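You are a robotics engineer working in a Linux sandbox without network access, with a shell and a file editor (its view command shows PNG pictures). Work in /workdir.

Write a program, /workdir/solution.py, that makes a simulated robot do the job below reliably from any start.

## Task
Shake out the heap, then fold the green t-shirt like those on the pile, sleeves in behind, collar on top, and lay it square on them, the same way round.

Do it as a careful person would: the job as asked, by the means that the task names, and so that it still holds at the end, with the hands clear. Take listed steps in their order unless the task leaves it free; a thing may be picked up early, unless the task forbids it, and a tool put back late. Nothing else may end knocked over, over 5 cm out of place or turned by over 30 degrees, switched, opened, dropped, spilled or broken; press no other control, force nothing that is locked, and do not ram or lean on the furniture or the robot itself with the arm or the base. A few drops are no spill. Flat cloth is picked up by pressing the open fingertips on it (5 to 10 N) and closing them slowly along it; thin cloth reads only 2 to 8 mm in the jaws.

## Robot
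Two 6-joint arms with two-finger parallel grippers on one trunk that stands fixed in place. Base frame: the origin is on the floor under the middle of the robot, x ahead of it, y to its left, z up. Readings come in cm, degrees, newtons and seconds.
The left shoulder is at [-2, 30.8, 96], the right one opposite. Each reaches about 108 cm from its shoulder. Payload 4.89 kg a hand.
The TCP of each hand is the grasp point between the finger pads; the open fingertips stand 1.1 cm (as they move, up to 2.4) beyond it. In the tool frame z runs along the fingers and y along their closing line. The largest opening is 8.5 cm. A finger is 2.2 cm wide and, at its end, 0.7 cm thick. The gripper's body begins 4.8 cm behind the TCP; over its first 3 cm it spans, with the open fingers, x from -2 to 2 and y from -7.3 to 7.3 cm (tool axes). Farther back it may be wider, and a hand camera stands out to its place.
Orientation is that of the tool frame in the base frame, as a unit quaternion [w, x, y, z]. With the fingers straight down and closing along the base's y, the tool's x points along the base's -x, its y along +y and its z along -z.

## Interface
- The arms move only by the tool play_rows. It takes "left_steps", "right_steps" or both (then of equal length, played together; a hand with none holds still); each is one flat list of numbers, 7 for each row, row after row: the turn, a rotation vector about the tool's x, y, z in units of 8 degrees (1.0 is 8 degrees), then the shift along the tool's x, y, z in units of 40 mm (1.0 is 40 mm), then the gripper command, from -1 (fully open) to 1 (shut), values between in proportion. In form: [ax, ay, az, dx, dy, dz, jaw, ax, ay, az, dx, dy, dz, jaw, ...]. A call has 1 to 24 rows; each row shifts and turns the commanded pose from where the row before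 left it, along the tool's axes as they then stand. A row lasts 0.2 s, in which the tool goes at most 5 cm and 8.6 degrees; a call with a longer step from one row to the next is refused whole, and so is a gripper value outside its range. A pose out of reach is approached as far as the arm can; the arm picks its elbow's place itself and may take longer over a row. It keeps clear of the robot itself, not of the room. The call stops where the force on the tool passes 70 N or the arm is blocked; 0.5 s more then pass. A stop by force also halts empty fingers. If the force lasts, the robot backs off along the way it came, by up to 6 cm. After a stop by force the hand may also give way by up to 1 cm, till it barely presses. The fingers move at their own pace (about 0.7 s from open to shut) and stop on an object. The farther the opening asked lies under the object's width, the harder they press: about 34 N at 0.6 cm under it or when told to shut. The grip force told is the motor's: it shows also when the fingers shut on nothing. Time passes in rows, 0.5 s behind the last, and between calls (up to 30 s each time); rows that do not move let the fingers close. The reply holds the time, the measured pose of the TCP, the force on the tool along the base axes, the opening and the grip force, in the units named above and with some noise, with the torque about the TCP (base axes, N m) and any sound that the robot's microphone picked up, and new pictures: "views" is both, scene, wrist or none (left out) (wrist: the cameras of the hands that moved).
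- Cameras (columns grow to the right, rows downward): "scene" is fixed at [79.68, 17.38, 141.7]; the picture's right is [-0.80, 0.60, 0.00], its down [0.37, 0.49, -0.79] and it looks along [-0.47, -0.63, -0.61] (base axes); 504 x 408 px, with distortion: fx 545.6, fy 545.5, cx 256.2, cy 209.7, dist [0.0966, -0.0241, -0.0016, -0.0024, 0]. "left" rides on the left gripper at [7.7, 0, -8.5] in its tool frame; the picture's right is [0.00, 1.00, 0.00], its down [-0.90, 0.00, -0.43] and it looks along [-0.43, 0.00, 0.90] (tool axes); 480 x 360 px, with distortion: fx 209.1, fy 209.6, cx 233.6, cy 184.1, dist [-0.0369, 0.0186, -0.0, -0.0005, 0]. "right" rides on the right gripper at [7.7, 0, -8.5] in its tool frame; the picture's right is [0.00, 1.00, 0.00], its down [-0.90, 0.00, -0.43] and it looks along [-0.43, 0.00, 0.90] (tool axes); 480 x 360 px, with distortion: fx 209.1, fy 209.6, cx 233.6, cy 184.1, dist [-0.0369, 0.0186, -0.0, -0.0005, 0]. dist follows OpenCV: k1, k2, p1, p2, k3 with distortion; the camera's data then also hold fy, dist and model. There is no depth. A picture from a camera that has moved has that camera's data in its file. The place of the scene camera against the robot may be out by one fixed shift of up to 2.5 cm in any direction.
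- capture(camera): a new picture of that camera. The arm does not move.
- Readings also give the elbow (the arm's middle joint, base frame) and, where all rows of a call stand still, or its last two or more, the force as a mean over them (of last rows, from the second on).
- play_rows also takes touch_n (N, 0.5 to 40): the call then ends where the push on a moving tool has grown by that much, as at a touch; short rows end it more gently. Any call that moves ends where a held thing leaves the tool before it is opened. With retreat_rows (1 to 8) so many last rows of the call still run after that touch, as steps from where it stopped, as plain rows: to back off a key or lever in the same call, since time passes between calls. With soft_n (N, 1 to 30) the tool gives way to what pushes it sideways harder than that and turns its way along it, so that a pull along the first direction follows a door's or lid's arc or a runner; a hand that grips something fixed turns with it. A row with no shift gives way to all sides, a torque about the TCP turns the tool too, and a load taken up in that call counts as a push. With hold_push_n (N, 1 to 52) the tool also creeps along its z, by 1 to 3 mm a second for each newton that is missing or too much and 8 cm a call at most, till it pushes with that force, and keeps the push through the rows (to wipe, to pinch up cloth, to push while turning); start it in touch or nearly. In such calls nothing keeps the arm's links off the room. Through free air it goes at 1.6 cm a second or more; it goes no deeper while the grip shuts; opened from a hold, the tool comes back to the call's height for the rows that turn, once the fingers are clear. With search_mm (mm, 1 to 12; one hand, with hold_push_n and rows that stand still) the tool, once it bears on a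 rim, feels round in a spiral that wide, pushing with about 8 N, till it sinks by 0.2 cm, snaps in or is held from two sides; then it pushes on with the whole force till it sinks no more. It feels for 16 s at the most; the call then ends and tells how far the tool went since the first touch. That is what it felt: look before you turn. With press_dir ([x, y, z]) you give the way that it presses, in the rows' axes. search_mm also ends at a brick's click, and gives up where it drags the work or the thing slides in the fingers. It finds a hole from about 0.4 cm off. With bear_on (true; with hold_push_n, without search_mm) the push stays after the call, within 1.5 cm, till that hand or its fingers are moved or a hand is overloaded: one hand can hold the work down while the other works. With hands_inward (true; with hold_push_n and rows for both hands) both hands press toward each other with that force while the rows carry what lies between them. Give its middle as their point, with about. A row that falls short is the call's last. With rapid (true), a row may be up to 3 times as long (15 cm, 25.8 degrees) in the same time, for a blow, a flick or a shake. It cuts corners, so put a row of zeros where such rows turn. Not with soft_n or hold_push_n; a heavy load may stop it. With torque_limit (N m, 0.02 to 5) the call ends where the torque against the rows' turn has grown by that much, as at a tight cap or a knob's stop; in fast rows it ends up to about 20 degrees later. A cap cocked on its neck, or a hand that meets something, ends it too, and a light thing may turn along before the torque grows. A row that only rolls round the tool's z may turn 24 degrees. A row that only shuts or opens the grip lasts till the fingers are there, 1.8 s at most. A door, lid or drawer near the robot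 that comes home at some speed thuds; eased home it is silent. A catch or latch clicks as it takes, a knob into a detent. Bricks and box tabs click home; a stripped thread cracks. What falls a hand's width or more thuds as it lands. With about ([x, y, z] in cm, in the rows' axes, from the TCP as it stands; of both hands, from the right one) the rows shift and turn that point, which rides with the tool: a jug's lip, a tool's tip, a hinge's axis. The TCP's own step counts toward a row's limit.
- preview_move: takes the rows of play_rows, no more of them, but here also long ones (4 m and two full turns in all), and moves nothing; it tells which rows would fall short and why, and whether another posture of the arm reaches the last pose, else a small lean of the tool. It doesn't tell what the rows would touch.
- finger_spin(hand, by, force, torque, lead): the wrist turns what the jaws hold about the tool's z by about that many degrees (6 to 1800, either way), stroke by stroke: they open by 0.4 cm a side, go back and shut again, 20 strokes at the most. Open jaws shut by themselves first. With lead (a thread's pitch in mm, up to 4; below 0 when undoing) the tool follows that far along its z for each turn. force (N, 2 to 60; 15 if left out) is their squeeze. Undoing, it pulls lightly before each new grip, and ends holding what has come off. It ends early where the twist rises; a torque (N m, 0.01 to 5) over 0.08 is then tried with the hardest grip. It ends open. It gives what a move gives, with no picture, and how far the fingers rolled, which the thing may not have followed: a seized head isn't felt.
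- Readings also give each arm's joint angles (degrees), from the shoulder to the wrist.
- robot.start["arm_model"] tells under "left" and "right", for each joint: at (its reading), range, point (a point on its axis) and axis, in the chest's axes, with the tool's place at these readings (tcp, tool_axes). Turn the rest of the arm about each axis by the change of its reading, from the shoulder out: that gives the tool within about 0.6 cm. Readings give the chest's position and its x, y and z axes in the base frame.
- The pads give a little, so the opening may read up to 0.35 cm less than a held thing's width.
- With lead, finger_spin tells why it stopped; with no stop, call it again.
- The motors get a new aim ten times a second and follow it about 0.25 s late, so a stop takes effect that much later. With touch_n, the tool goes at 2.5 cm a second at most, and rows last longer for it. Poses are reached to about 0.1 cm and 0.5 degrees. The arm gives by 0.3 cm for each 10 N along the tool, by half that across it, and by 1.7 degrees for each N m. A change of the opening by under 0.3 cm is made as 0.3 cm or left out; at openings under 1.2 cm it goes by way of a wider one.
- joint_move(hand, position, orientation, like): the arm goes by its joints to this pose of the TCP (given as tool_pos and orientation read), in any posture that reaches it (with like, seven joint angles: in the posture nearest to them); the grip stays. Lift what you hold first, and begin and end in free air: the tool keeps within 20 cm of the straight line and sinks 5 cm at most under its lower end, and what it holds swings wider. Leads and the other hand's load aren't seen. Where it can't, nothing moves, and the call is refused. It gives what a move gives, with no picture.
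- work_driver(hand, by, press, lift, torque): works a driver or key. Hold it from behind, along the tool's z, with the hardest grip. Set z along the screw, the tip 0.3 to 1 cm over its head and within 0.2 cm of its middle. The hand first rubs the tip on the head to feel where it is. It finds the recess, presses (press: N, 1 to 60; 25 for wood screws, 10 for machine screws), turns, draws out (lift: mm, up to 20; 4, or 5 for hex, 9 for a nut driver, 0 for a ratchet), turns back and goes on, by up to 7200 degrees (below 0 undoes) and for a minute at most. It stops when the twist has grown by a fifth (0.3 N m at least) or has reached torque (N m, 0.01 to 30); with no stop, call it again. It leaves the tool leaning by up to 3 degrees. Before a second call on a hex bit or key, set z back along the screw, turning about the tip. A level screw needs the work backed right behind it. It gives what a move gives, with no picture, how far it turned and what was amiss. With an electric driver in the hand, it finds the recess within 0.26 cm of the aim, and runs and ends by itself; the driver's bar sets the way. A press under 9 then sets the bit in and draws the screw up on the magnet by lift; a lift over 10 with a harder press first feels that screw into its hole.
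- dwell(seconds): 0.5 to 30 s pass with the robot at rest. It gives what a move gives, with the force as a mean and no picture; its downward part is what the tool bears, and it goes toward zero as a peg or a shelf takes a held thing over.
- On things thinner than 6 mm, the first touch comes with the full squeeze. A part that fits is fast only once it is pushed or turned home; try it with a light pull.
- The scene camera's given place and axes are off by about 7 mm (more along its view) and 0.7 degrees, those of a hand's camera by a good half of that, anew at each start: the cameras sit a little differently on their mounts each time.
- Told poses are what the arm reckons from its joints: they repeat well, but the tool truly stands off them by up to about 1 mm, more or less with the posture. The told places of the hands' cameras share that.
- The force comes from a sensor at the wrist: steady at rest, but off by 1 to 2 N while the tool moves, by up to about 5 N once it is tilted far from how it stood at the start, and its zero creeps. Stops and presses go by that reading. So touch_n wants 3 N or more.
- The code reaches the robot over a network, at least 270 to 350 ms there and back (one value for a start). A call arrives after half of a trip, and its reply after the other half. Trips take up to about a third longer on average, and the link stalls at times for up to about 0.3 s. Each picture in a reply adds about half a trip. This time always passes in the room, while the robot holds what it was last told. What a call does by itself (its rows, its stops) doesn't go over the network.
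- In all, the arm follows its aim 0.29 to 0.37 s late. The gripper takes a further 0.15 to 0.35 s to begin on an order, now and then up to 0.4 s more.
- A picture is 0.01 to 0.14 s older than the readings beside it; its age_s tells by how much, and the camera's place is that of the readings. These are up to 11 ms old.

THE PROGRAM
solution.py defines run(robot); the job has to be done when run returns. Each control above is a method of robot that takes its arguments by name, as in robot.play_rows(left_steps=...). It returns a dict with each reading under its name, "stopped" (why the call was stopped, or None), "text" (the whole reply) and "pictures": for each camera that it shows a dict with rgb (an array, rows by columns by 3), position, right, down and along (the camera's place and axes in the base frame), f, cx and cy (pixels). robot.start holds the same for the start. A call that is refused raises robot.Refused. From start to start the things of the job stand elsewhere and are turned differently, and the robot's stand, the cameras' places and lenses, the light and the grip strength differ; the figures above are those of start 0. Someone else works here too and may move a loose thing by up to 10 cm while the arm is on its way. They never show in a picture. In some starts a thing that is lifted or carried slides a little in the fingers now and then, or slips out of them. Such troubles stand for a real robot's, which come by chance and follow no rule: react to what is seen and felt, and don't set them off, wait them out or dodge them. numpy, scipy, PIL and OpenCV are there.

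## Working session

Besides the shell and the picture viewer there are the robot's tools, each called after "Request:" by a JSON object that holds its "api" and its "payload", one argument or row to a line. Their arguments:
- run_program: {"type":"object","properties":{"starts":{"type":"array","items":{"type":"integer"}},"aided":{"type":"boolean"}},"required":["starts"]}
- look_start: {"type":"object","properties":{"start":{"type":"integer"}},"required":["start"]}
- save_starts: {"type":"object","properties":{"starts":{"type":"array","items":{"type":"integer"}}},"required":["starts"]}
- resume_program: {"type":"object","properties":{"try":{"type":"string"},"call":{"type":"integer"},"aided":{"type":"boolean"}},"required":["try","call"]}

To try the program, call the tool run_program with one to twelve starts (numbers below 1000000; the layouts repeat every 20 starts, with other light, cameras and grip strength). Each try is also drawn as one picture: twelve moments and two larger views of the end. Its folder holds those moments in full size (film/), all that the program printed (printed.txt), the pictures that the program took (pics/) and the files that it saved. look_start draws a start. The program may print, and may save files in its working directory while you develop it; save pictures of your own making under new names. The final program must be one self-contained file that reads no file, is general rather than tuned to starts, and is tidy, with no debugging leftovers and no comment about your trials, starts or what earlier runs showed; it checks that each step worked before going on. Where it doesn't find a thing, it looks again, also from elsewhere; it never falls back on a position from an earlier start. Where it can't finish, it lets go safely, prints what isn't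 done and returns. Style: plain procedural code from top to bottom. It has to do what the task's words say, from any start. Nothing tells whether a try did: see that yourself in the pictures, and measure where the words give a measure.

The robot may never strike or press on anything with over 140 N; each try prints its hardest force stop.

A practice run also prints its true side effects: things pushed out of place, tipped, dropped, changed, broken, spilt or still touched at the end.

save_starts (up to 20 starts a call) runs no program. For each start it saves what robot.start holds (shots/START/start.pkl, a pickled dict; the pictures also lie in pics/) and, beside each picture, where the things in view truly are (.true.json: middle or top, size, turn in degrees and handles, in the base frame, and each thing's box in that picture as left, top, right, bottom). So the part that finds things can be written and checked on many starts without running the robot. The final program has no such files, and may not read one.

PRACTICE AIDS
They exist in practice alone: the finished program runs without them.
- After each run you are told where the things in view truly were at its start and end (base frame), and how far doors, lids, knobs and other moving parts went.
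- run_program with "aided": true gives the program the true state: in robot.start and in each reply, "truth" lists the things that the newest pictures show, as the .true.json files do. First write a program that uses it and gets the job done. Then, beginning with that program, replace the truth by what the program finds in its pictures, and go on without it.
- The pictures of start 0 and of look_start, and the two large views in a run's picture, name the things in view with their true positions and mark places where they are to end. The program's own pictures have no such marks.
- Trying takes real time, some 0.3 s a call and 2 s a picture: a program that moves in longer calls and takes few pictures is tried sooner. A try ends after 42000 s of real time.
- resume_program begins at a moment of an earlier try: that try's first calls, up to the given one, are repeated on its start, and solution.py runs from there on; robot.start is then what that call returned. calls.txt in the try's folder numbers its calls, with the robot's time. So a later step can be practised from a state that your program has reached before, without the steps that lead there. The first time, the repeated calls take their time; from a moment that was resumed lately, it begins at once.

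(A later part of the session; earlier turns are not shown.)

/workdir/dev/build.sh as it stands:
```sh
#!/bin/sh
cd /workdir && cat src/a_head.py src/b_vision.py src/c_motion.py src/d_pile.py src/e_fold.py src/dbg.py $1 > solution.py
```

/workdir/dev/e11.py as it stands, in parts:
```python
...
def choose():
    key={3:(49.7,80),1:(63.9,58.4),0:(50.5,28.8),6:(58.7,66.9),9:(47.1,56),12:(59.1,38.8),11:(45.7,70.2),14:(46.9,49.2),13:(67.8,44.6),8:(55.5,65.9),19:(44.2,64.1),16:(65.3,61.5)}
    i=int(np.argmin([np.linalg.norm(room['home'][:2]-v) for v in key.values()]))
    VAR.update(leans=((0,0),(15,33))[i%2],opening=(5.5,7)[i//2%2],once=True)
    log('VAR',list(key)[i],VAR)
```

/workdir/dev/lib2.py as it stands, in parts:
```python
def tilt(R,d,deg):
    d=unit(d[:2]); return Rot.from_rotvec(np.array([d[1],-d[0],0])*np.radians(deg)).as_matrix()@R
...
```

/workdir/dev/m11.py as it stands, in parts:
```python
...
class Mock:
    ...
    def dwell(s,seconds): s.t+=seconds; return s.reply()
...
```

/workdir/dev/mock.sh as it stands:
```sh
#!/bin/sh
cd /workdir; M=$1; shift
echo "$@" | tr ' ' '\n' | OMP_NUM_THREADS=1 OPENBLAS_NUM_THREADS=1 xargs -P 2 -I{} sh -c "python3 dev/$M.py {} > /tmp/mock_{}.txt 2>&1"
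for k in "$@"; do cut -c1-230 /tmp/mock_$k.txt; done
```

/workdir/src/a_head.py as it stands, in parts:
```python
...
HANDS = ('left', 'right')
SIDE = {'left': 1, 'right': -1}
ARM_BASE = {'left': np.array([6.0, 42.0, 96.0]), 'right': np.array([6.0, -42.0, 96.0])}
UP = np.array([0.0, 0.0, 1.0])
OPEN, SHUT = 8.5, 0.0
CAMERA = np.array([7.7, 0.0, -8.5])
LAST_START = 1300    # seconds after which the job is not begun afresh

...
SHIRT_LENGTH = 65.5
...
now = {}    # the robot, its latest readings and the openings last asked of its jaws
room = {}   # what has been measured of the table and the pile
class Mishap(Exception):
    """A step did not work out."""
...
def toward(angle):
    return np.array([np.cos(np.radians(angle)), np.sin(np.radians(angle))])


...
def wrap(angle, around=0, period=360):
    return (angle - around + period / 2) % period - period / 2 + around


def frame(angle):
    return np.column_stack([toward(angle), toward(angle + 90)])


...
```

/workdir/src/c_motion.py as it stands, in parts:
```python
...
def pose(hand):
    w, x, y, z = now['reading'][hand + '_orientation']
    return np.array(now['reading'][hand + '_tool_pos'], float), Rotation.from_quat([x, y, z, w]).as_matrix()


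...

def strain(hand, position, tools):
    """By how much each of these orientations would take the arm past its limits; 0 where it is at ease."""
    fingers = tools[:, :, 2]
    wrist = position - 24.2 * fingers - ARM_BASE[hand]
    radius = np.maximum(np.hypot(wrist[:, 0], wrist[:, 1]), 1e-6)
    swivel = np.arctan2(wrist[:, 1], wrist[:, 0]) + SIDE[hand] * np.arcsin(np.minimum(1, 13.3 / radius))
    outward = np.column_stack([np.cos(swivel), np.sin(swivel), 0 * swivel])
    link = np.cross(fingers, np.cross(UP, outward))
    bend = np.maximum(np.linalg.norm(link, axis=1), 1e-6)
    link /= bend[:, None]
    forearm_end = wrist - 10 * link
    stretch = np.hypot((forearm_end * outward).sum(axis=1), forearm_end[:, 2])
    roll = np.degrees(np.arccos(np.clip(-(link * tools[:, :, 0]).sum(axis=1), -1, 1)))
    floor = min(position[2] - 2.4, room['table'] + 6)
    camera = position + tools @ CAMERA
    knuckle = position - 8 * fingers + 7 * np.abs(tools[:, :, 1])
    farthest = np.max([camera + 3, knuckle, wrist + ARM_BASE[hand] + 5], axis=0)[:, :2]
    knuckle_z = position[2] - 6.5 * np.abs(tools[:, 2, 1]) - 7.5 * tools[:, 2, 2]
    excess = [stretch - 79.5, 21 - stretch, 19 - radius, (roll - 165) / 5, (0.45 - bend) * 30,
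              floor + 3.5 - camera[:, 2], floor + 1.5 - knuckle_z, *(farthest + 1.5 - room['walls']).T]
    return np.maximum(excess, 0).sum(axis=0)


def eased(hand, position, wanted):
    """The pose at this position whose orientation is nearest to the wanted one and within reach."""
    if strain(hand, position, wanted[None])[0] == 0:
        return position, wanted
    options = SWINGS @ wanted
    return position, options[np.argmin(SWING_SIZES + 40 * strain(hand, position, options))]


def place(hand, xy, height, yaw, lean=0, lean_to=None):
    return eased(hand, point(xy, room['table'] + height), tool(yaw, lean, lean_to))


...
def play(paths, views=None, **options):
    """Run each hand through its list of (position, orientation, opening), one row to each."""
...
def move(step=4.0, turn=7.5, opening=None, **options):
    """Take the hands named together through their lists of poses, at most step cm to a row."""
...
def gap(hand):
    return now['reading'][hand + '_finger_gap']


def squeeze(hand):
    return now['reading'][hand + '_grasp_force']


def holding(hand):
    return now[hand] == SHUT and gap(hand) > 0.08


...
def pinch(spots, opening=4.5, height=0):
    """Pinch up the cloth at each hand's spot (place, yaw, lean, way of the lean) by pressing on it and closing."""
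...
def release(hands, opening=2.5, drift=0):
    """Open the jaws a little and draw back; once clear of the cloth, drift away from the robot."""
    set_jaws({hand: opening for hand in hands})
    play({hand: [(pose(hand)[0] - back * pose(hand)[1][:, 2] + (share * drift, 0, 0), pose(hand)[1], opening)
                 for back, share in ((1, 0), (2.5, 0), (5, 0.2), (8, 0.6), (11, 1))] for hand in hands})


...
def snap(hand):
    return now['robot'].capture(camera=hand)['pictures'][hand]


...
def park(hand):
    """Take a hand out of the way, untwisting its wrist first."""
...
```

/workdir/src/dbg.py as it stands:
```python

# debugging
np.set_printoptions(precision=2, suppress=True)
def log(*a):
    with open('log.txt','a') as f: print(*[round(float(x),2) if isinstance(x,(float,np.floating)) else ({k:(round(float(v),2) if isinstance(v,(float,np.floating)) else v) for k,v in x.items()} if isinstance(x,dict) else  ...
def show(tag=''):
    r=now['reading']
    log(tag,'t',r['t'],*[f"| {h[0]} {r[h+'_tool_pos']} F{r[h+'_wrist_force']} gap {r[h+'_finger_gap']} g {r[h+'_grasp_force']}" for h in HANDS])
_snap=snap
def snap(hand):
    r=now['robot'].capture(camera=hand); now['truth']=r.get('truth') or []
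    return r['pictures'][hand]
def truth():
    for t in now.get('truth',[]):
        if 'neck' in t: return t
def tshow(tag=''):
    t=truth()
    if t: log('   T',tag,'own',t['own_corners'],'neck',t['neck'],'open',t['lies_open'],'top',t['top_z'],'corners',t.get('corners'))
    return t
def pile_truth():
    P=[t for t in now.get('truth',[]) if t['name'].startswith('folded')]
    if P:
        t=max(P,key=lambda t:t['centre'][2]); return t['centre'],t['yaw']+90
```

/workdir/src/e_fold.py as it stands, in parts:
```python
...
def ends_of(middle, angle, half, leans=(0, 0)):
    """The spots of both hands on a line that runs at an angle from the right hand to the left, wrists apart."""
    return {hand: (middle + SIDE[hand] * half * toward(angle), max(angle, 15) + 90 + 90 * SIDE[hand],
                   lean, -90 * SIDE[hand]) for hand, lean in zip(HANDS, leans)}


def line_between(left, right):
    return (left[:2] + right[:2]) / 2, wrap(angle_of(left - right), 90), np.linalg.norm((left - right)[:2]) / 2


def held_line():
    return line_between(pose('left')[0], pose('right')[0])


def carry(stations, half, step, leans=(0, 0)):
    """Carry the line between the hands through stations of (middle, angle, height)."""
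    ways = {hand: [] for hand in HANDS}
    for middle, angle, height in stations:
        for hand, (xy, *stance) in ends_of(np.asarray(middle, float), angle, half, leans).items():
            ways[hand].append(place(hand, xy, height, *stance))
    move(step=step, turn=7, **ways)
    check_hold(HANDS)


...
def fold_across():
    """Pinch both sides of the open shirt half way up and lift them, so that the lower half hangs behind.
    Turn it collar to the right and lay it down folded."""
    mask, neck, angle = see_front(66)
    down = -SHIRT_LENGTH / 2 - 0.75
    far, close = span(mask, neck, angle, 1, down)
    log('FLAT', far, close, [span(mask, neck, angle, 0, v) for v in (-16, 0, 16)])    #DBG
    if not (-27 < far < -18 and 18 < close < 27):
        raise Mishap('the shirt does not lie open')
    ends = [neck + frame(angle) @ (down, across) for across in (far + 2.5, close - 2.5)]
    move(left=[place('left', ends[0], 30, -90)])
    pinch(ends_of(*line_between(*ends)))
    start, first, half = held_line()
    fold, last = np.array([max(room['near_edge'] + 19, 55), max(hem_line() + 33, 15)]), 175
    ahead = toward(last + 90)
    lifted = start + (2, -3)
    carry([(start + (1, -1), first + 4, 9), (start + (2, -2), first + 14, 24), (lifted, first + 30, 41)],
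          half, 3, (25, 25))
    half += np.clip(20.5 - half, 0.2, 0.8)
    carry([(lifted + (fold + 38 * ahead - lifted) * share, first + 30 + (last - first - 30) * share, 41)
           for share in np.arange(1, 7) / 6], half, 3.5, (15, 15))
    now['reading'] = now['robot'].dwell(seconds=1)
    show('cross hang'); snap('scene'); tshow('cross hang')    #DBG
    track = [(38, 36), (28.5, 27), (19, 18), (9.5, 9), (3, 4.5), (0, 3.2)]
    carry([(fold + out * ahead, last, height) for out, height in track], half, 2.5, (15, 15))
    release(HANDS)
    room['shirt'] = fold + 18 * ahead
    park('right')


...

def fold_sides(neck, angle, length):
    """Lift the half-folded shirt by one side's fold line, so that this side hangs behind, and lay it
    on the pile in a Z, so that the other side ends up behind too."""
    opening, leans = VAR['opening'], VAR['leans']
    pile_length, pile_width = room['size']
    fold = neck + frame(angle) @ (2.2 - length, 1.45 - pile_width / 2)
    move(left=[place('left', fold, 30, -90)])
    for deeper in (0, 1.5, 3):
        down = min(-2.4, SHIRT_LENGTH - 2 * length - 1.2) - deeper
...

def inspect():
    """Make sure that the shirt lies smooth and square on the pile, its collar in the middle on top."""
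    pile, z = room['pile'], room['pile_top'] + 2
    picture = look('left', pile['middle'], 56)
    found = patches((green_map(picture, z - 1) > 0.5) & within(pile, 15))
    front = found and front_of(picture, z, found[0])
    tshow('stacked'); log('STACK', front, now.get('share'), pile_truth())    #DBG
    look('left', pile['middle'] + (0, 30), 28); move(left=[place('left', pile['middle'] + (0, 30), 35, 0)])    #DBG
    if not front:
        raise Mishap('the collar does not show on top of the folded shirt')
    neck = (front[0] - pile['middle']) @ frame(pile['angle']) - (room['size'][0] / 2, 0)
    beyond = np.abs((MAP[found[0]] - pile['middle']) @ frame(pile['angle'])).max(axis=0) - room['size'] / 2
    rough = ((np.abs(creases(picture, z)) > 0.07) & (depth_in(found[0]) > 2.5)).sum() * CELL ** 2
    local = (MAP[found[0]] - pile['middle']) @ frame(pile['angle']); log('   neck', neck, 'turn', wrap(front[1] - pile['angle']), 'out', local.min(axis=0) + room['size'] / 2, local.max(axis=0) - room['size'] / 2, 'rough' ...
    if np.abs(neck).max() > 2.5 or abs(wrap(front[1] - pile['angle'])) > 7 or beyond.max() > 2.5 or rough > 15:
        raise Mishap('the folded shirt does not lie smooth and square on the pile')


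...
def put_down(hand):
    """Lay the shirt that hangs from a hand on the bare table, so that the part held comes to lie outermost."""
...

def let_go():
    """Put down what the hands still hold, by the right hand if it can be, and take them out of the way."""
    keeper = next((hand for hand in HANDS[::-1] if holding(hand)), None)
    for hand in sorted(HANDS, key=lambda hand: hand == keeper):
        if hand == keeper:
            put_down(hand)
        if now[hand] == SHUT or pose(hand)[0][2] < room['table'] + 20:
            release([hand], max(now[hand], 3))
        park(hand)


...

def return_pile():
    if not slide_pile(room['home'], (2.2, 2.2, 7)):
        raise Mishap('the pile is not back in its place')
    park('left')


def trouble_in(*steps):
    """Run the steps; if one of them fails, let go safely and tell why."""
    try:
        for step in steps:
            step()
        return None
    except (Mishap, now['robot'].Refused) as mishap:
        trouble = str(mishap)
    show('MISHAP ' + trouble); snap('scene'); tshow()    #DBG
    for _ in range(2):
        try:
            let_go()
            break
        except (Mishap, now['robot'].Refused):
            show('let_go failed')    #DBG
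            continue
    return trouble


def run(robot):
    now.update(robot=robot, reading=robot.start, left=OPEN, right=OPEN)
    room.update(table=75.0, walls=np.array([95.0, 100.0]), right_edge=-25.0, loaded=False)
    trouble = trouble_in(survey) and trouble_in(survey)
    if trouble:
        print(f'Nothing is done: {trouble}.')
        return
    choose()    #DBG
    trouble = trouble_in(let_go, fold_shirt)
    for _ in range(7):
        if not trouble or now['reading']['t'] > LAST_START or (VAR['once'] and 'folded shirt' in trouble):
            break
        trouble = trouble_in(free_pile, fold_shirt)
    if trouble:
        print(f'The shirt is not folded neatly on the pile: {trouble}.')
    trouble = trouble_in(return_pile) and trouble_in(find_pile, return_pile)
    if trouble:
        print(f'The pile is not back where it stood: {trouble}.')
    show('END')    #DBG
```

```bash
cd /workdir; cp -r src old/src_016; python3 - <<'E'
import re
def sub(f,a,b):
    s=open(f).read(); assert s.count(a)==1,(f,a,s.count(a)); open(f,'w').write(s.replace(a,b))
C='src/c_motion.py'; F='src/e_fold.py'
s=open(C).read(); i=s.index('def strain('); j=s.index('    floor = min(')
s=s[:i]+'''def posture(hand, position, tools):
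    """For each of these orientations: the wrist's place, the arm's stretch, the wrist's bend and the hand's roll."""
    wrist = position - 24.2 * tools[:, :, 2] - ARM_BASE[hand]
    radius = np.maximum(np.hypot(wrist[:, 0], wrist[:, 1]), 13.3)
    swivel = np.arctan2(wrist[:, 1], wrist[:, 0]) + SIDE[hand] * np.arcsin(13.3 / radius)
    outward = np.column_stack([np.cos(swivel), np.sin(swivel), 0 * swivel])
    link = np.cross(tools[:, :, 2], np.cross(UP, outward))
    bend = np.maximum(np.linalg.norm(link, axis=1), 1e-6)
    link /= bend[:, None]
    forearm_end = wrist - 10 * link
    stretch = np.hypot((forearm_end * outward).sum(axis=1), forearm_end[:, 2])
    roll = np.degrees(np.arctan2(-(link * tools[:, :, 1]).sum(axis=1), -(link * tools[:, :, 0]).sum(axis=1)))
    return wrist, stretch, bend, roll


def strain(hand, position, tools):
    """By how much each of these orientations would take the arm past its limits; 0 where it is at ease."""
    wrist, stretch, bend, roll = posture(hand, position, tools)
    rolled = posture(hand, pose(hand)[0], pose(hand)[1][None])[3]
    roll = np.abs(np.where(np.abs(roll - rolled) > 270, wrap(roll, rolled), roll))    # it cannot roll through its stop
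    fingers, radius = tools[:, :, 2], np.hypot(wrist[:, 0], wrist[:, 1])
'''+s[j:]
open(C,'w').write(s)
sub(C,'''    play({hand: [(pose(hand)[0] - back * pose(hand)[1][:, 2] + (share * drift, 0, 0), pose(hand)[1], opening)
                 for back, share in ((1, 0), (2.5, 0), (5, 0.2), (8, 0.6), (11, 1))] for hand in hands})
''','''    move(step=4.5, **{hand: [eased(hand, pose(hand)[0] - back * pose(hand)[1][:, 2] + (out, 0, 0), pose(hand)[1])
                             for back, out in ((1, 0), (2.5, 0), (5, 0.2 * drift), (8, 0.6 * drift), (11, drift))]
                      for hand in hands})
''')
sub(F,'''def carry(stations, half, step, leans=(0, 0)):
    """Carry the line between the hands through stations of (middle, angle, height)."""
    ways = {hand: [] for hand in HANDS}
    for middle, angle, height in stations:
        for hand, (xy, *stance) in ends_of(np.asarray(middle, float), angle, half, leans).items():
            ways[hand].append(place(hand, xy, height, *stance))
''','''def carry(stations, half, step, leans=(0, 0), tilt=0):
    """Carry the line between the hands through stations of (middle, angle, height), its left end up by the tilt."""
    ways = {hand: [] for hand in HANDS}
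    half, rise = half * toward(tilt)
    for middle, angle, height in stations:
        for hand, (xy, *stance) in ends_of(np.asarray(middle, float), angle, half, leans).items():
            ways[hand].append(place(hand, xy, height + SIDE[hand] * rise, *stance))
''')
sub(F,'down = -SHIRT_LENGTH / 2 - 0.75','down = -SHIRT_LENGTH / 2 - 0.35')
s=open(F).read(); i=s.index('def fold_sides('); j=s.index('def inspect(')
s=s[:i]+'''def pinch_fold_line(neck, angle, length):
    """Pinch the half-folded shirt through all layers at both ends of the line on which its near side is to fold."""
    half_width = room['size'][1] / 2
    fold = neck + frame(angle) @ (2.2 - length, 0.95 - half_width)
    move(left=[place('left', fold, 30, -90)])
    for attempt in range(3):    # each pinch gathers some cloth, so the next lies farther out as well as farther down
        down = min(-3, SHIRT_LENGTH - 2 * length - 1.9) - 1.5 * attempt
        spots = ends_of(*line_between(fold, neck + frame(angle) @ (down, 0.5 - half_width - 1.8 * attempt)))
        pinch({hand: spot for hand, spot in spots.items() if not holding(hand)}, 7)
        if gap('right') > max(0.46, 0.6 - 0.006 * squeeze('right')):    # thick enough to hold the hem as well
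            return
        release(['right'], 7)
    raise Mishap('the shoulder and the hem could not be pinched together')


def fold_sides(neck, angle, length):
    """Lift the half-folded shirt by one side's fold line, so that this side hangs behind, and lay it
    on the pile in a Z, so that the other side ends up behind too."""
    pinch_fold_line(neck, angle, length)
    start, first, half = held_line()
    pile, base = room['pile'], room['pile_top'] - room['table']
    along = length / 2 + 0.3 + (start - neck) @ toward(angle)
    inset = room['size'][1] / 2 - 3.1
    turn = room['size'][1] / 2 + inset + 2.2
    away, last, leans = toward(first - 90), pile['angle'] + 180, (15, 15)

    def over_pile(out, height, tilt=0):
        shift = along + height * np.sin(np.radians(tilt)), out - inset
        return pile['middle'] + frame(pile['angle']) @ shift, last + tilt, base + height

    carry([(start + 5 * away, first, 13), (start + 14 * away, first, 36)], half, 3.5, leans)
    room['loaded'] = True
    half += 0.4
    carry([(start + 20 * away, first, base + 54), over_pile(2 * turn - 52.1, 54, TILT)], half, 3.5, leans, TILT)
    now['reading'] = now['robot'].dwell(seconds=1)
    show('over'); snap('scene'); tshow('over')    #DBG
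    carry([over_pile(2 * turn + 1.9 - height, height, TILT) for height in (46, 36, turn + 3)], half, 2.5, leans, TILT)
    carry([over_pile(turn + 1.9, turn)], half, 2.5, leans)
    carry([over_pile(turn - 6.1, turn - 1), over_pile(6, 8), over_pile(0, 4.3)], half, 2.5, leans)
    show('laid')    #DBG
    release(HANDS, drift=7)
    room['clear'] = room['right_edge']
    park('right')


'''+s[j:]
open(F,'w').write(s)
sub(F,'beyond.max() > 2.5','beyond.max() > 3')
sub(F,'half, 3, (25, 25))','half, 3, (10, 25))')
sub(F,'''    for hand in sorted(HANDS, key=lambda hand: hand == keeper):
        if hand == keeper:
            put_down(hand)
        if now[hand] == SHUT or pose(hand)[0][2] < room['table'] + 20:
            release([hand], max(now[hand], 3))
        park(hand)
''','''    for hand in sorted(HANDS, key=lambda hand: hand == keeper):
        for step in [put_down] * (hand == keeper) + [lift_off, park]:
            trouble = outcome(step, hand) and outcome(step, hand)
            if trouble:
                print(f'The {hand} hand did not get clear: {trouble}.')
''')
sub(F,'''def let_go():''','''def lift_off(hand):
    if now[hand] == SHUT or pose(hand)[0][2] < room['table'] + 20:
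        release([hand], max(now[hand], 3))


def outcome(step, *arguments):
    """Run a step. Gives what went wrong in it, or None."""
    try:
        step(*arguments)
    except (Mishap, now['robot'].Refused) as mishap:
        show('MISHAP ' + step.__name__ + ': ' + str(mishap)); snap('scene'); tshow()    #DBG
        return str(mishap)
    return None


def let_go():''')
s=open(F).read(); i=s.index('def trouble_in('); j=s.index('def run(')
s=s[:i]+'''def trouble_in(*steps):
    """Run the steps; if one of them fails, let go safely and tell why."""
    for step in steps:
        trouble = outcome(step)
        if trouble:
            let_go()
            return trouble
    return None


'''+s[j:]
open(F,'w').write(s)
sub(F,"    choose()    #DBG\n","")
sub(F," or (VAR['once'] and 'folded shirt' in trouble)","")
sub(F,'''def return_pile():
''','''def return_pile():
    room['clear'] = min(room['clear'], room['home'][1] - 45)
''')
sub('src/a_head.py',"LAST_START = 1300","TILT = 12    # a shirt that hangs by its side stays flat only while its collar end is the lower one\nLAST_START = 1300")
sub('src/dbg.py',"g {r[h+'_grasp_force']}\"","g {r[h+'_grasp_force']} j {r[h+'_joint angles'][-1]}\"")
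E
echo "LAST_START=620" > dev/e12.py; dev/build.sh dev/e12.py; time dev/mock.sh m11 0 1 2 3 4 5 6 7 8 9 10 11 12 13 14 15 16 17 18 19
```

```text
  start 0 [('outcome', 979), ('fold_across', 862)] {'clear': ((3.8), 'camera', 'upper')}
0 t 344 102 [] 6
  start 1 [('outcome', 979), ('fold_across', 862)] {'clear': ((3.7), 'camera', 'upper')}
  start 1 [('outcome', 979), ('fold_across', 867)] {'clear': ((4.0), 'camera', 'upper')}
1 t 342 102 [] 6
  start 2 [('fold_across', 854), ('pinch', 448)] {'clear': ((2.0), 'elbow', 'hand')}
  start 2 [('outcome', 979), ('fold_across', 862)] {'clear': ((3.8), 'camera', 'upper')}
2 t 351 106 [] 7
  start 3 [('fold_across', 854), ('pinch', 448)] {'clear': ((0.8), 'upper', 'w2')}
  start 3 [('outcome', 979), ('fold_sides', 933)] {'clear': ((2.0), 'shoulder', 'w2')}
  start 3 [('release', 463), ('set_jaws', 425)] {'clear': ((2.0), 'shoulder', 'w2')}
  start 3 [('fold_sides', 935), ('release', 464)] {'clear': ((2.1), 'upper', 'w2')}
3 t 380 113 [] 8
  start 4 [('outcome', 979), ('fold_across', 862)] {'clear': ((3.8), 'camera', 'upper')}
4 t 353 107 [] 7
  start 5 [('outcome', 979), ('fold_across', 862)] {'clear': ((3.8), 'camera', 'upper')}
5 t 342 100 [] 6
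  start 6 [('fold_across', 854), ('pinch', 448)] {'clear': ((3.4), 'upper', 'hand')}
6 t 353 106 [] 7
  start 7 [('fold_across', 854), ('pinch', 448)] {'clear': ((3.5), 'upper', 'hand')}
7 t 322 97 [] 5
  start 8 [('fold_across', 854), ('pinch', 448)] {'clear': ((3.1), 'upper', 'hand')}
8 t 332 99 [] 5
  start 9 [('outcome', 979), ('lay_flat', 825)] {'wall': ((1.8), 'left', 'fingers')}
  start 9 [('outcome', 979), ('fold_across', 862)] {'clear': ((3.8), 'camera', 'upper')}
9 t 343 103 [] 6
  start 10 [('fold_across', 854), ('pinch', 448)] {'clear': ((2.9), 'upper', 'hand')}
10 t 321 97 [] 5
  start 11 [('outcome', 979), ('lay_flat', 825)] {'wall': ((1.6), 'right', 'fingers')}
  start 11 [('fold_across', 854), ('pinch', 448)] {'clear': ((2.5), 'upper', 'w2')}
  start 11 [('outcome', 979), ('fold_sides', 933)] {'clear': ((3.3), 'shoulder', 'knuckles')}
  start 11 [('release', 463), ('set_jaws', 425)] {'clear': ((3.3), 'shoulder', 'knuckles')}
  start 11 [('fold_sides', 935), ('release', 464)] {'clear': ((2.0), 'shoulder', 'knuckles')}
11 t 325 97 [] 5
  start 12 [('outcome', 979), ('fold_across', 862)] {'clear': ((3.8), 'camera', 'upper')}
12 t 342 101 [] 6
  start 13 [('outcome', 979), ('fold_across', 862)] {'clear': ((3.8), 'hand', 'elbow')}
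13 t 339 102 [] 6
  start 14 [('outcome', 979), ('lay_flat', 825)] {'wall': ((1.7), 'right', 'fingers')}
  start 14 [('outcome', 979), ('fold_across', 862)] {'clear': ((3.7), 'camera', 'upper')}
  start 14 [('outcome', 979), ('fold_across', 867)] {'clear': ((4.0), 'camera', 'upper')}
14 t 340 102 [] 6
  start 15 [('fold_across', 854), ('pinch', 448)] {'clear': ((3.5), 'upper', 'hand')}
15 t 344 103 [] 6
  start 16 [('fold_across', 854), ('pinch', 448)] {'clear': ((1.0), 'elbow', 'hand')}
16 t 356 107 [] 7
The shirt is not folded neatly on the pile: there is no room to spread the shirt.
17 t 120 32 ['MISHAP fold_shirt: there is no room to spread the shirt t 37.5 | l [48.0, 62.0, 116.0] F[0', 'MISHAP fold_shirt: there is no room to spread the shirt t 45.5 | l [60.41, 91.05, 119.14] ', 'MISHAP fold_shirt: there is 
  start 18 [('outcome', 979), ('fold_across', 862)] {'clear': ((3.8), 'camera', 'upper')}
18 t 359 107 [] 7
  start 19 [('outcome', 979), ('lay_flat', 825)] {'wall': ((1.7), 'right', 'fingers')}
  start 19 [('fold_across', 854), ('pinch', 448)] {'clear': ((3.6), 'upper', 'hand')}
19 t 340 102 [] 6
real	0m31.071s
user	0m58.194s
sys	0m3.114s
```

```bash
cd /workdir; sed -i 's/first, base + 54), over_pile(2 \* turn - 52.1, 54, TILT)/first, base + 56), over_pile(2 * turn - 51, 56, TILT)/' src/e_fold.py; dev/build.sh dev/e12.py; dev/mock.sh m11 0 1 2 3 4 5 6 7 8 9 10 11 12 13 14 15 16 18 19 | grep -v -E "fold_across|lay_flat"; FAIL="fold_across:6 fold_sides:9 shake_out:7" dev/mock.sh m11 3 9 | grep -v -E "'clear'|wall"
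```

```text
0 t 345 102 [] 6
1 t 342 102 [] 6
2 t 351 106 [] 7
  start 3 [('outcome', 979), ('fold_sides', 933)] {'clear': ((2.0), 'shoulder', 'w2')}
  start 3 [('release', 463), ('set_jaws', 425)] {'clear': ((2.0), 'shoulder', 'w2')}
  start 3 [('fold_sides', 935), ('release', 464)] {'clear': ((2.1), 'upper', 'w2')}
3 t 380 113 [] 8
4 t 353 107 [] 7
5 t 342 100 [] 6
6 t 353 106 [] 7
7 t 323 97 [] 5
8 t 332 99 [] 5
9 t 343 103 [] 6
10 t 321 97 [] 5
  start 11 [('outcome', 979), ('fold_sides', 933)] {'clear': ((3.3), 'shoulder', 'knuckles')}
  start 11 [('release', 463), ('set_jaws', 425)] {'clear': ((3.3), 'shoulder', 'knuckles')}
  start 11 [('fold_sides', 935), ('release', 464)] {'clear': ((2.0), 'shoulder', 'knuckles')}
11 t 325 97 [] 5
12 t 342 101 [] 6
13 t 339 102 [] 6
14 t 340 102 [] 6
15 t 344 103 [] 6
16 t 356 107 [] 7
18 t 359 107 [] 7
19 t 340 102 [] 6
   injected in fold_across
   injected in fold_sides
   injected in shake_out
3 t 827 250 ['MISHAP fold_shirt: injected in fold_across t 200.2 | l [31.88, 5.76, 115.0] F[0.0, 0.0, 0.', 'MISHAP fold_shirt: injected in fold_sides t 426.8 | l [35.02, 75.03, 83.1] F[0.0, 0.0, 0.0', 'MISHAP fold_shirt: injected 
   injected in fold_across
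   injected in fold_sides
   injected in shake_out
9 t 802 245 ['MISHAP fold_shirt: injected in fold_across t 199.9 | l [30.82, -18.25, 115.0] F[0.0, 0.0, ', 'MISHAP fold_shirt: injected in fold_sides t 424.5 | l [39.79, 52.55, 83.1] F[0.0, 0.0, 0.0', 'MISHAP fold_shirt: injected 
```

Request:
{"api": "run_program", "payload": {
  "starts": [1002,2004,3005,4007,5010,6015,7018,8003,9006,10009,11016,12011],
  "aided": true
}}

```text
start 1002: the program ran to its end; ended at 393 s after 127 calls; force stops 0; side effects: none; picture: runs/020_start1002/film.png
truly, at the start (base frame, cm): green t-shirt middle [74.8, -9.2, 78.1], its own corners (two of the hem, then the upper outer ends) [[88.0, -9.1, 74.3], [73.2, -11.7, 74.2], [84.3, 1.4, 74.1], [83.4, -15.8, 74.1]], the middle of its top edge [61.7, -6.8, 74.8], 13% lying open
truly, at the end (base frame, cm): green t-shirt middle [62.0, 55.9, 80.0], its own corners (two of the hem, then the upper outer ends) [[80.0, 55.9, 79.0], [74.8, 48.9, 79.0], [66.3, 59.3, 80.7], [66.0, 51.3, 78.9]], the middle of its top edge [78.3, 51.4, 79.4], 28% lying open; folded green t-shirt middle [62.2, 55.7, 77.8], turned -102.0 degrees; folded green t-shirt middle [62.6, 56.0, 75.9], turned -103.0 degrees; shirt board middle [62.8, 55.8, 74.4], turned -102.0 degrees

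start 2004: the program ran to its end; ended at 397 s after 130 calls; force stops 0; side effects: none; picture: runs/020_start2004/film.png
truly, at the start (base frame, cm): green t-shirt middle [71.1, -4.3, 78.1], its own corners (two of the hem, then the upper outer ends) [[84.3, -4.0, 74.3], [69.6, -6.8, 74.2], [80.4, 6.6, 74.2], [79.8, -10.7, 74.1]], the middle of its top edge [58.0, -2.2, 74.8], 13% lying open
truly, at the end (base frame, cm): green t-shirt middle [55.7, 52.4, 80.1], its own corners (two of the hem, then the upper outer ends) [[70.3, 51.6, 79.0], [69.8, 42.7, 79.2], [59.9, 56.7, 79.8], [61.7, 47.7, 78.9]], the middle of its top edge [72.6, 50.8, 79.0], 27% lying open; folded green t-shirt middle [56.5, 52.3, 77.8], turned -92.0 degrees; shirt board middle [57.0, 52.5, 74.4], turned -93.0 degrees

start 3005: the program ran to its end; ended at 412 s after 130 calls; force stops 0; side effects: none; picture: runs/020_start3005/film.png
truly, at the start (base frame, cm): green t-shirt middle [55.5, -36.8, 78.1], its own corners (two of the hem, then the upper outer ends) [[68.7, -36.5, 74.3], [54.0, -39.3, 74.2], [64.9, -26.0, 74.2], [64.2, -43.2, 74.1]], the middle of its top edge [42.4, -34.6, 74.8], 13% lying open; folded green t-shirt middle [49.9, 24.9, 77.8], turned -97.0 degrees; folded green t-shirt middle [50.2, 25.2, 75.9], turned -99.0 degrees; shirt board middle [50.4, 25.0, 74.4], turned -98.0 degrees
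truly, at the end (base frame, cm): green t-shirt middle [48.0, 26.1, 80.1], its own corners (two of the hem, then the upper outer ends) [[63.2, 26.0, 79.0], [60.9, 18.8, 79.1], [53.5, 31.0, 80.0], [52.0, 22.8, 79.2]], the middle of its top edge [65.2, 21.6, 79.0], 28% lying open

start 4007: the program ran to its end; ended at 765 s after 254 calls; force stops 0; side effects: none; picture: runs/020_start4007/film.png
truly, at the start (base frame, cm): green t-shirt middle [61.6, 6.7, 78.1], its own corners (two of the hem, then the upper outer ends) [[74.7, 8.5, 74.3], [60.4, 4.0, 74.2], [69.7, 18.5, 74.2], [71.1, 1.3, 74.1]], the middle of its top edge [48.4, 7.2, 74.8], 13% lying open
truly, at the end (base frame, cm): green t-shirt middle [55.2, 5.1, 76.9], its own corners (two of the hem, then the upper outer ends) [[64.3, 19.1, 77.8], [63.8, 19.3, 77.0], [42.0, 7.2, 74.1], [50.0, -11.0, 75.1]], the middle of its top edge [51.0, 11.2, 74.6], 25% lying open; folded green t-shirt middle [49.3, 63.7, 77.8], turned -91.0 degrees; folded green t-shirt middle [49.6, 64.0, 75.9], turned -92.0 degrees; shirt board middle [49.8, 63.8, 74.4], turned -91.0 degrees
The shirt is not folded neatly on the pile: the shirt has not fallen open.

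start 5010: the program ran to its end; ended at 392 s after 130 calls; force stops 0; side effects: none; picture: runs/020_start5010/film.png
truly, at the start (base frame, cm): green t-shirt middle [63.0, 11.0, 78.1], its own corners (two of the hem, then the upper outer ends) [[75.5, 6.9, 74.3], [60.7, 9.1, 74.2], [75.4, 18.1, 74.1], [69.1, 2.0, 74.1]], the middle of its top edge [51.3, 17.4, 74.8], 13% lying open; folded green t-shirt middle [54.4, 64.9, 77.8], turned -108.0 degrees; folded green t-shirt middle [54.9, 65.2, 75.9], turned -109.0 degrees; shirt board middle [55.0, 65.0, 74.4], turned -108.0 degrees
truly, at the end (base frame, cm): green t-shirt middle [51.9, 64.3, 80.1], its own corners (two of the hem, then the upper outer ends) [[66.3, 62.1, 79.0], [63.9, 52.8, 79.1], [56.4, 67.6, 80.8], [56.1, 60.0, 78.9]], the middle of its top edge [68.2, 58.4, 79.1], 28% lying open; folded green t-shirt middle [53.3, 63.9, 77.8], turned -108.0 degrees; folded green t-shirt middle [53.7, 64.2, 75.9], turned -109.0 degrees; shirt board middle [53.8, 63.9, 74.4], turned -109.0 degrees

start 6015: the program ran to its end; ended at 696 s after 230 calls; force stops 0; side effects: none; picture: runs/020_start6015/film.png
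truly, at the start (base frame, cm): green t-shirt middle [63.3, 7.2, 78.1], its own corners (two of the hem, then the upper outer ends) [[76.2, 4.9, 74.3], [61.3, 5.0, 74.2], [74.5, 16.0, 74.2], [70.6, -0.8, 74.1]], the middle of its top edge [50.8, 11.8, 74.8], 13% lying open
truly, at the end (base frame, cm): green t-shirt middle [58.9, 9.9, 77.1], its own corners (two of the hem, then the upper outer ends) [[42.8, 10.2, 74.2], [43.1, 5.1, 74.2], [52.9, 9.8, 82.0], [62.7, 5.2, 75.2]], the middle of its top edge [66.2, 14.6, 76.5], 23% lying open; folded green t-shirt middle [58.4, 66.7, 77.8], turned -70.0 degrees; folded green t-shirt middle [58.6, 67.2, 75.9], turned -71.0 degrees; shirt board middle [58.8, 67.1, 74.4], turned -71.0 degrees
The shirt is not folded neatly on the pile: the shirt has not fallen open.

start 7018: the program ran to its end; ended at 386 s after 127 calls; force stops 0; side effects: none; picture: runs/020_start7018/film.png
truly, at the start (base frame, cm): green t-shirt middle [64.5, -12.3, 78.1], its own corners (two of the hem, then the upper outer ends) [[76.7, -17.2, 74.3], [62.1, -14.0, 74.2], [77.4, -6.1, 74.2], [70.0, -21.6, 74.1]], the middle of its top edge [53.3, -5.1, 74.8], 13% lying open
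truly, at the end (base frame, cm): green t-shirt middle [49.8, 46.1, 80.0], its own corners (two of the hem, then the upper outer ends) [[64.6, 50.9, 79.0], [66.4, 43.4, 79.1], [52.8, 51.3, 79.7], [55.5, 44.0, 78.9]], the middle of its top edge [67.0, 48.5, 79.1], 29% lying open; shirt board middle [51.7, 46.5, 74.4], turned -80.0 degrees

start 8003: the program ran to its end; ended at 418 s after 136 calls; force stops 0; side effects: none; picture: runs/020_start8003/film.png
truly, at the start (base frame, cm): green t-shirt middle [56.8, 19.2, 78.1], its own corners (two of the hem, then the upper outer ends) [[68.8, 13.8, 74.3], [54.3, 17.6, 74.2], [69.8, 25.0, 74.1], [61.9, 9.7, 74.1]], the middle of its top edge [45.8, 26.8, 74.8], 13% lying open
truly, at the end (base frame, cm): green t-shirt middle [47.2, 81.2, 80.4], its own corners (two of the hem, then the upper outer ends) [[59.6, 83.7, 79.0], [59.9, 77.5, 80.9], [52.1, 87.9, 79.5], [53.1, 79.4, 78.9]], the middle of its top edge [64.5, 83.8, 79.0], 27% lying open; folded green t-shirt middle [49.3, 80.3, 77.8], turned -77.0 degrees

start 9006: the program ran to its end; ended at 402 s after 128 calls; force stops 0; side effects: none; picture: runs/020_start9006/film.png
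truly, at the start (base frame, cm): green t-shirt middle [61.1, 2.9, 78.1], its own corners (two of the hem, then the upper outer ends) [[74.0, 0.6, 74.3], [59.1, 0.7, 74.2], [72.3, 11.7, 74.1], [68.4, -5.1, 74.1]], the middle of its top edge [48.6, 7.5, 74.8], 13% lying open
truly, at the end (base frame, cm): green t-shirt middle [56.3, 67.0, 80.3], its own corners (two of the hem, then the upper outer ends) [[71.7, 63.0, 79.0], [66.5, 56.3, 79.9], [61.0, 70.6, 80.0], [61.1, 61.3, 78.9]], the middle of its top edge [72.7, 63.7, 79.7], 26% lying open; folded green t-shirt middle [56.9, 66.7, 77.8], turned -100.0 degrees; shirt board middle [57.4, 66.8, 74.4], turned -101.0 degrees

start 10009: the program ran to its end; ended at 384 s after 129 calls; force stops 0; side effects: none; picture: runs/020_start10009/film.png
truly, at the start (base frame, cm): green t-shirt middle [51.3, -4.8, 78.1], its own corners (two of the hem, then the upper outer ends) [[63.8, -8.9, 74.3], [49.0, -6.7, 74.2], [63.7, 2.3, 74.1], [57.4, -13.8, 74.1]], the middle of its top edge [39.6, 1.5, 74.8], 13% lying open
truly, at the end (base frame, cm): green t-shirt middle [46.5, 55.2, 80.1], its own corners (two of the hem, then the upper outer ends) [[61.4, 59.5, 79.8], [59.8, 47.5, 80.0], [50.0, 57.7, 79.9], [53.8, 52.5, 78.9]], the middle of its top edge [63.3, 57.0, 79.2], 28% lying open; folded green t-shirt middle [46.9, 55.0, 77.8], turned -78.0 degrees; folded green t-shirt middle [47.2, 55.4, 75.9], turned -80.0 degrees; shirt board middle [47.4, 55.2, 74.4], turned -79.0 degrees

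start 11016: the program ran to its end; ended at 397 s after 129 calls; force stops 0; side effects: none; picture: runs/020_start11016/film.png
truly, at the start (base frame, cm): green t-shirt middle [71.1, -1.0, 78.1], its own corners (two of the hem, then the upper outer ends) [[84.0, 1.4, 74.3], [70.0, -3.7, 74.2], [78.6, 11.1, 74.1], [80.7, -6.0, 74.1]], the middle of its top edge [57.8, -1.0, 74.8], 13% lying open
truly, at the end (base frame, cm): green t-shirt middle [64.2, 61.4, 80.1], its own corners (two of the hem, then the upper outer ends) [[76.4, 58.0, 79.0], [75.0, 52.6, 80.0], [70.0, 64.9, 79.9], [69.0, 55.3, 78.9]], the middle of its top edge [81.1, 55.2, 79.0], 28% lying open; folded green t-shirt middle [65.4, 60.7, 77.8], turned -107.0 degrees; folded green t-shirt middle [65.9, 60.9, 75.9], turned -109.0 degrees

start 12011: the program ran to its end; ended at 373 s after 124 calls; force stops 0; side effects: none; picture: runs/020_start12011/film.png
truly, at the start (base frame, cm): green t-shirt middle [60.8, 13.3, 78.1], its own corners (two of the hem, then the upper outer ends) [[73.5, 16.9, 74.3], [59.9, 10.5, 74.2], [67.2, 26.1, 74.2], [70.8, 9.2, 74.1]], the middle of its top edge [47.5, 12.2, 74.8], 13% lying open; folded green t-shirt middle [45.7, 70.2, 77.8], turned -98.0 degrees; folded green t-shirt middle [46.1, 70.5, 75.9], turned -100.0 degrees; shirt board middle [46.3, 70.3, 74.4], turned -99.0 degrees
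truly, at the end (base frame, cm): green t-shirt middle [45.5, 69.3, 80.3], its own corners (two of the hem, then the upper outer ends) [[60.6, 71.4, 79.0], [54.7, 61.0, 80.5], [49.7, 70.2, 80.6], [50.5, 65.9, 78.9]], the middle of its top edge [62.7, 67.0, 79.0], 27% lying open; folded green t-shirt middle [46.3, 69.3, 77.8], turned -96.0 degrees; folded green t-shirt middle [46.7, 69.6, 75.9], turned -98.0 degrees; shirt board middle [46.8, 69.4, 74.4], turned -97.0 degrees
```

```bash
cd /workdir; for d in runs/020*; do echo "== $d"; grep -E "^(MISHAP|HALF|FLAT|STACK|   neck|DIAG|PILE|  spread)" $d/log.txt | python3 -c "
import sys,re
for l in sys.stdin: print('   ',re.sub(r'(\d+\.\d\d)\d+',r'\1',re.sub(r'np.float\d\d|array|[()]','',l)).strip()[:150])"; done; python3 dev/v9.py runs/020*
```

```text
== runs/020_start10009
    DIAG [52.78 22.31] 136.28 1 1.0 [ 0.48 -0.39]
    FLAT -23.17 20.34 [-66.84, -2.58, -66.24, -0.73, -65.64, -2.64]
    HALF [-33.14, -1.84, -33.22, -0.16, -33.39, 0.01, -33.30, -0.15, -33.34, -1.99] -24.46, 25.45 clear 17.75
    STACK [51.68, 21.81], -91.22 0.87, 0.42, 50.15 [52.6, 39.0, 77.8], -89.0
    neck [-0.11 -0.91] turn -2.23 out [ 0.64 -0.05] [1.58 1.26] rough 4.19
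== runs/020_start1002
    DIAG [53.04 26.79] 137.8 1 1.0 [0.54 0.59]
    FLAT -22.75 21.82 [-65.82, -2.24, -65.62, -0.54, -65.17, -2.39]
    HALF [-33.12, -0.07, -32.86, 0.21, -32.71, 0.30, -32.38, 0.59, -31.82, 0.43] -23.73, 22.61 clear 19.25
    STACK [52.27, 24.12], -90.83 1.0, 0.27, 49.61 [53.0, 40.2, 77.8], -89.0
    neck [-0.36 -0.88] turn -2.43 out [ 0.55 -0.66] [1.98 0.62] rough 0.12
== runs/020_start11016
    DIAG [57.12 32.53] 137.64 1 1.0 [1.02 0.13]
    FLAT -22.98 21.41 [-65.61, -2.45, -64.86, -0.70, -63.86, -2.76]
    HALF [-33.98, -3.17, -33.88, -0.57, -33.66, -0.24, -33.43, -0.76, -33.07, -2.91] -20.52, 23.80 clear 24.0
    STACK [55.65, 28.24], -91.00 0.92, 0.25, 54.22 [55.7, 44.7, 77.8], -89.0
    neck [ 0.03 -0.49] turn -2.67 out [-0.4  -0.25] [1.49 1.01] rough 0.06
== runs/020_start12011
    DIAG [52.21 40.22] 139.24 1 1.0 [ 0.21 -0.08]
    FLAT -23.15 23.11 [-65.89, -2.37, -65.27, -0.50, -64.15, -2.14]
    HALF [-34.54, -2.79, -34.63, -0.13, -34.80, -0.04, -34.00, -0.72, -33.33, -3.06] -24.22, 24.27 clear 33.75
    STACK [45.8 , 37.87], -87.40 1.0, 0.35, 46.33 [46.0, 54.8, 77.8], -89.0
    neck [-0.11 -0.2 ] turn 1.0 out [-0.01 -0.8 ] [1.31 1.31] rough 12.38
== runs/020_start2004
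    DIAG [51.7  21.53] 137.99 1 1.0 [0.1  0.03]
    FLAT -22.74 21.79 [-66.50, -2.22, -64.80, -0.53, -62.86, -2.35]
    HALF [-32.93, -0.31, -33.26, -0.19, -33.43, 0.10, -33.11, -0.21, -32.94, -1.79] -24.28, 24.12 clear 18.75
    STACK [52.24, 23.63], -88.99 1.0, 0.3, 50.30 [52.9, 39.7, 77.8], -89.0
    neck [-0.43 -0.9 ] turn -1.01 out [ 0.58 -0.72] [1.22 0.9 ] rough 5.62
== runs/020_start3005
    DIAG [53.76 14.52] 136.36 1 1.0 [ 1.26 -0.08]
    FLAT -23.67 22.65 [-65.96, -2.13, -65.73, -0.43, -65.25, -2.46]
    HALF [-34.80, -3.03, -34.72, -0.46, -34.57, -0.26, -34.42, -0.60, -34.07, -2.77] -23.92, 23.89 clear 17.75
    STACK [52.57, 21.96], -88.42 1.0, 0.27, 52.64 [52.0, 38.7, 77.8], -89.0
    neck [ 0.07 -0.2 ] turn 0.11 out [-1.18  0.04] [1.1  1.59] rough 0.0
== runs/020_start4007
    DIAG [53.37 33.27] 136.23 1 0.98 [1.47 0.87]
    FLAT -23.0 20.7 [-65.19, -2.20, -64.64, -0.39, -64.10, -2.22]
    HALF [-33.12, -2.38, -33.00, -0.71, -33.33, -0.48, -33.19, -1.10, -33.03, -1.90] -23.91, 24.21 clear 23.5
    STACK [52.24, 28.27], -88.24 1.0, 0.35, 46.52 [52.5, 44.1, 77.8], -89.0
    neck [-0.46 -0.33] turn 0.64 out [0.24 0.27] [0.46 1.  ] rough 16.31
    MISHAP fold_shirt: the folded shirt does not lie smooth and square on the pile t 340.2 | l [52.17, 74.74, 108.93] F[0.7, 0.7, -0.1] gap 8.48 g 0.1 j -
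    DIAG [65.02 -2.96] 209.46 -1 0.7 [ -1.58 -29.76]
    MISHAP fold_shirt: the shirt has not fallen open t 482.9 | l [60.13, 21.41, 122.21] F[1.1, 0.2, -0.9] gap 8.52 g 0.0 j 7.0 | r [81.54, -21.94, 83.97] 
    DIAG [84.95 21.91] 5.05 -1 0.6 [ 7.45 35.41]
    MISHAP fold_shirt: the shirt has not fallen open t 591.1 | l [60.02, 21.49, 122.17] F[0.8, 0.9, -0.9] gap 8.52 g 0.1 j 7.0 | r [81.69, -23.75, 83.87] 
    DIAG [ 75.71 -19.11] 211.94 -1 0.48 [ -3.09 -48.31]
    MISHAP fold_shirt: the shirt has not fallen open t 691.0 | l [60.02, 21.64, 122.41] F[0.9, 0.8, -0.4] gap 8.52 g 0.0 j 6.5 | r [81.82, -23.18, 83.95] 
== runs/020_start5010
    DIAG [53.37 37.35] 136.53 1 1.0 [0.77 0.35]
    FLAT -22.86 20.94 [-65.40, -2.58, -64.74, -0.68, -65.09, -2.57]
    HALF [-33.39, -1.04, -33.21, -0.63, -33.34, -0.45, -32.98, -0.83, -32.70, -1.40] -24.07, 24.07 clear 28.0
    STACK [52.41, 32.68], -88.46 1.0, 0.17, 50.13 [53.1, 48.4, 77.8], -89.0
    neck [-0.66 -0.6 ] turn -0.04 out [-0.19 -0.54] [0.48 1.27] rough 0.38
== runs/020_start6015
    DIAG [54.05 31.05] 140.14 1 1.0 [1.25 0.95]
    FLAT -22.38 21.49 [-65.56, -2.42, -64.61, -0.46, -62.65, -1.85]
    HALF [-33.44, -1.58, -33.58, -0.25, -33.58, -0.16, -33.35, -0.42, -33.12, -2.05] -23.78, 24.35 clear 24.0
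    STACK [52.4 , 28.61], -89.44 1.0, 0.35, 51.00 [51.9, 44.8, 77.8], -89.0
    neck [-0.09 -0.05] turn -0.42 out [ 0.18 -0.03] [1.41 0.81] rough 15.5
    MISHAP fold_shirt: the folded shirt does not lie smooth and square on the pile t 336.4 | l [52.13, 75.54, 108.91] F[0.7, 0.6, 0.2] gap 8.48 g 0.1 j -4
    DIAG [67.23 -4.94] 216.09 -1 0.73 [  1.93 -27.54]
    MISHAP fold_shirt: the shirt has not fallen open t 494.5 | l [60.14, 20.84, 122.22] F[-0.7, -0.5, 0.1] gap 8.53 g 0.1 j 7.7 | r [81.75, -22.1, 83.96] 
    DIAG [68.38 -4.96] 193.84 -1 0.6 [-5.72  5.84]
    MISHAP fold_shirt: the shirt has not fallen open t 603.6 | l [60.1, 20.91, 122.11] F[0.6, -0.5, -1.1] gap 8.53 g 0.0 j 7.7 | r [81.69, -23.54, 83.9] F
== runs/020_start7018
    DIAG [53.13 18.88] 134.69 1 1.0 [0.93 0.48]
    FLAT -22.59 20.5 [-65.32, -2.22, -64.46, -0.35, -63.35, -2.29]
    HALF [-33.39, -1.55, -33.66, -0.61, -33.69, -0.34, -33.49, -0.62, -33.01, -1.64] -24.22, 24.40 clear 18.0
    STACK [52.13, 22.75], -89.48 1.0, 0.27, 50.79 [52.6, 38.7, 77.8], -89.0
    neck [-0.45 -0.57] turn -0.61 out [-0.34 -0.72] [0.66 1.44] rough 0.12
== runs/020_start8003
    DIAG [53.47 46.23] 135.58 1 1.0 [1.47 0.43]
    FLAT -22.39 19.66 [-65.87, -2.81, -63.74, -0.93, -62.57, -3.08]
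    HALF [-32.60, -3.10, -32.95, -0.17, -33.32, -0.19, -33.18, -0.81, -32.92, -2.36] -24.06, 21.99 clear 37.25
    STACK [44.93, 41.83], -89.05 0.87, 0.22, 52.78 [44.2, 57.7, 77.8], -89.0
    neck [-0.39  0.26] turn -0.17 out [0.31 0.53] [0.3  1.68] rough 0.44
== runs/020_start9006
    DIAG [53.42 33.31] 135.34 1 1.0 [1.02 0.81]
    FLAT -22.82 19.95 [-63.56, -2.56, -61.97, -0.70, -62.14, -2.62]
    HALF [-32.41, -2.31, -32.88, -0.53, -33.07, -0.16, -32.91, -0.67, -32.85, -1.17] -24.07, 21.35 clear 24.25
    STACK [52.26, 29.18], -90.79 0.97, 0.35, 56.31 [52.6, 44.6, 77.8], -89.0
    neck [-0.24 -0.38] turn -1.65 out [ 0.49 -0.  ] [0.8  1.31] rough 1.94
020_start10009 pile [-17.5 -14.   18.2  14.1] neck [17.4  0.2] | shirt-pile [0.8 0.  0.7 1.1] neck [17.3 -0.9] full 0.97 | true neck [16.5 -1.4] C [-16.5 -12.1  15.3 -13.   15.1  15.2 -16.2  12.3] top 83.4
020_start1002 pile [-17.5 -14.1  18.2  14.1] neck [17.5 -0.2] | shirt-pile [ 0.7 -0.5  1.1  0.4] neck [16.9 -0.9] full 0.97 | true neck [16.6 -0.8] C [-15.8 -13.1  16.  -13.3  17.4  13.2 -15.4  12.3] top 82.8
020_start11016 pile [-17.4 -13.8  17.9  13.9] neck [17.5 -0.1] | shirt-pile [-0.1 -0.1  0.6  0.9] neck [17.1 -0.5] full 0.97 | true neck [16.6 -0.6] C [-17.5 -12.3  15.2 -12.8  14.4  14.8 -16.7  12.1] top 83.1
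020_start12011 pile [-17.5 -14.   18.1  14. ] neck [17.5  0. ] | shirt-pile [ 0.2 -0.6  0.5  1.1] neck [17.2 -0.2] full 0.96 | true neck [16.5 -0.6] C [-17.7 -12.4  15.2 -14.1  14.3  15.1 -12.7  12.1] top 84.6
020_start2004 pile [-17.5 -14.   18.   14.1] neck [17.3  0.1] | shirt-pile [ 0.8 -0.5  0.5  0.6] neck [16.9 -0.9] full 0.97 | true neck [16.2 -0.9] C [-16.7 -12.7  15.6 -13.5  14.3  14.8 -13.4  13.4] top 84.1
020_start3005 pile [-17.5 -14.   18.1  14. ] neck [17.5 -0. ] | shirt-pile [-0.9  0.2  0.2  1.5] neck [17.3 -0.2] full 0.97 | true neck [16.2  0.1] C [-17.3 -13.1  15.5 -13.1  14.   15.5 -18.7  10.3] top 82.7
020_start4007 pile [-17.2 -13.7  17.8  13.9] neck [17.4  0.1] | shirt-pile [ 0.4  0.4 -0.2  0.7] neck [16.6 -0.3] full 0.97 | true neck [15.8 -0.3] C [-17.3 -12.   14.8 -13.3  14.3  14.4 -13.7  12. ] top 84.3
020_start5010 pile [-17.3 -13.9  17.9  13.8] neck [17.2  0. ] | shirt-pile [ 0.  -0.3 -0.4  1.1] neck [16.4 -0.6] full 0.96 | true neck [15.8 -0.7] C [-17.7 -13.1  14.9 -13.8  14.2  14.2 -16.2  10.4] top 83.8
020_start6015 pile [-17.4 -13.9  18.1  13.9] neck [17.2  0.1] | shirt-pile [0.4 0.1 0.5 0.6] neck [17.1 -0. ] full 0.97 | true neck [16.5 -0.1] C [-17.3 -11.8  15.1 -12.8  14.5  12.9 -11.9  14.1] top 84.5
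020_start7018 pile [-17.4 -13.9  17.9  13.9] neck [17.5  0. ] | shirt-pile [-0.1 -0.5 -0.   1.2] neck [16.7 -0.6] full 0.97 | true neck [15.9 -0.7] C [-17.6 -12.5  15.1 -13.8  14.   15.1 -17.3  11.8] top 83.1
020_start8003 pile [-17.2 -13.9  17.8  13.8] neck [17.3 -0.1] | shirt-pile [ 0.4  0.7 -0.5  1.5] neck [16.6  0.3] full 0.97 | true neck [15.6 -0.1] C [-17.  -11.7  15.  -12.8  12.7  15.7 -15.4  11.3] top 84.3
020_start9006 pile [-17.1 -13.8  17.9  13.8] neck [17.5 -0.1] | shirt-pile [ 0.6  0.2 -0.   1.2] neck [16.8 -0.4] full 0.97 | true neck [16.  -0.3] C [-17.  -12.   15.8 -12.8  16.3  12.1 -15.1  11. ] top 84.0
```

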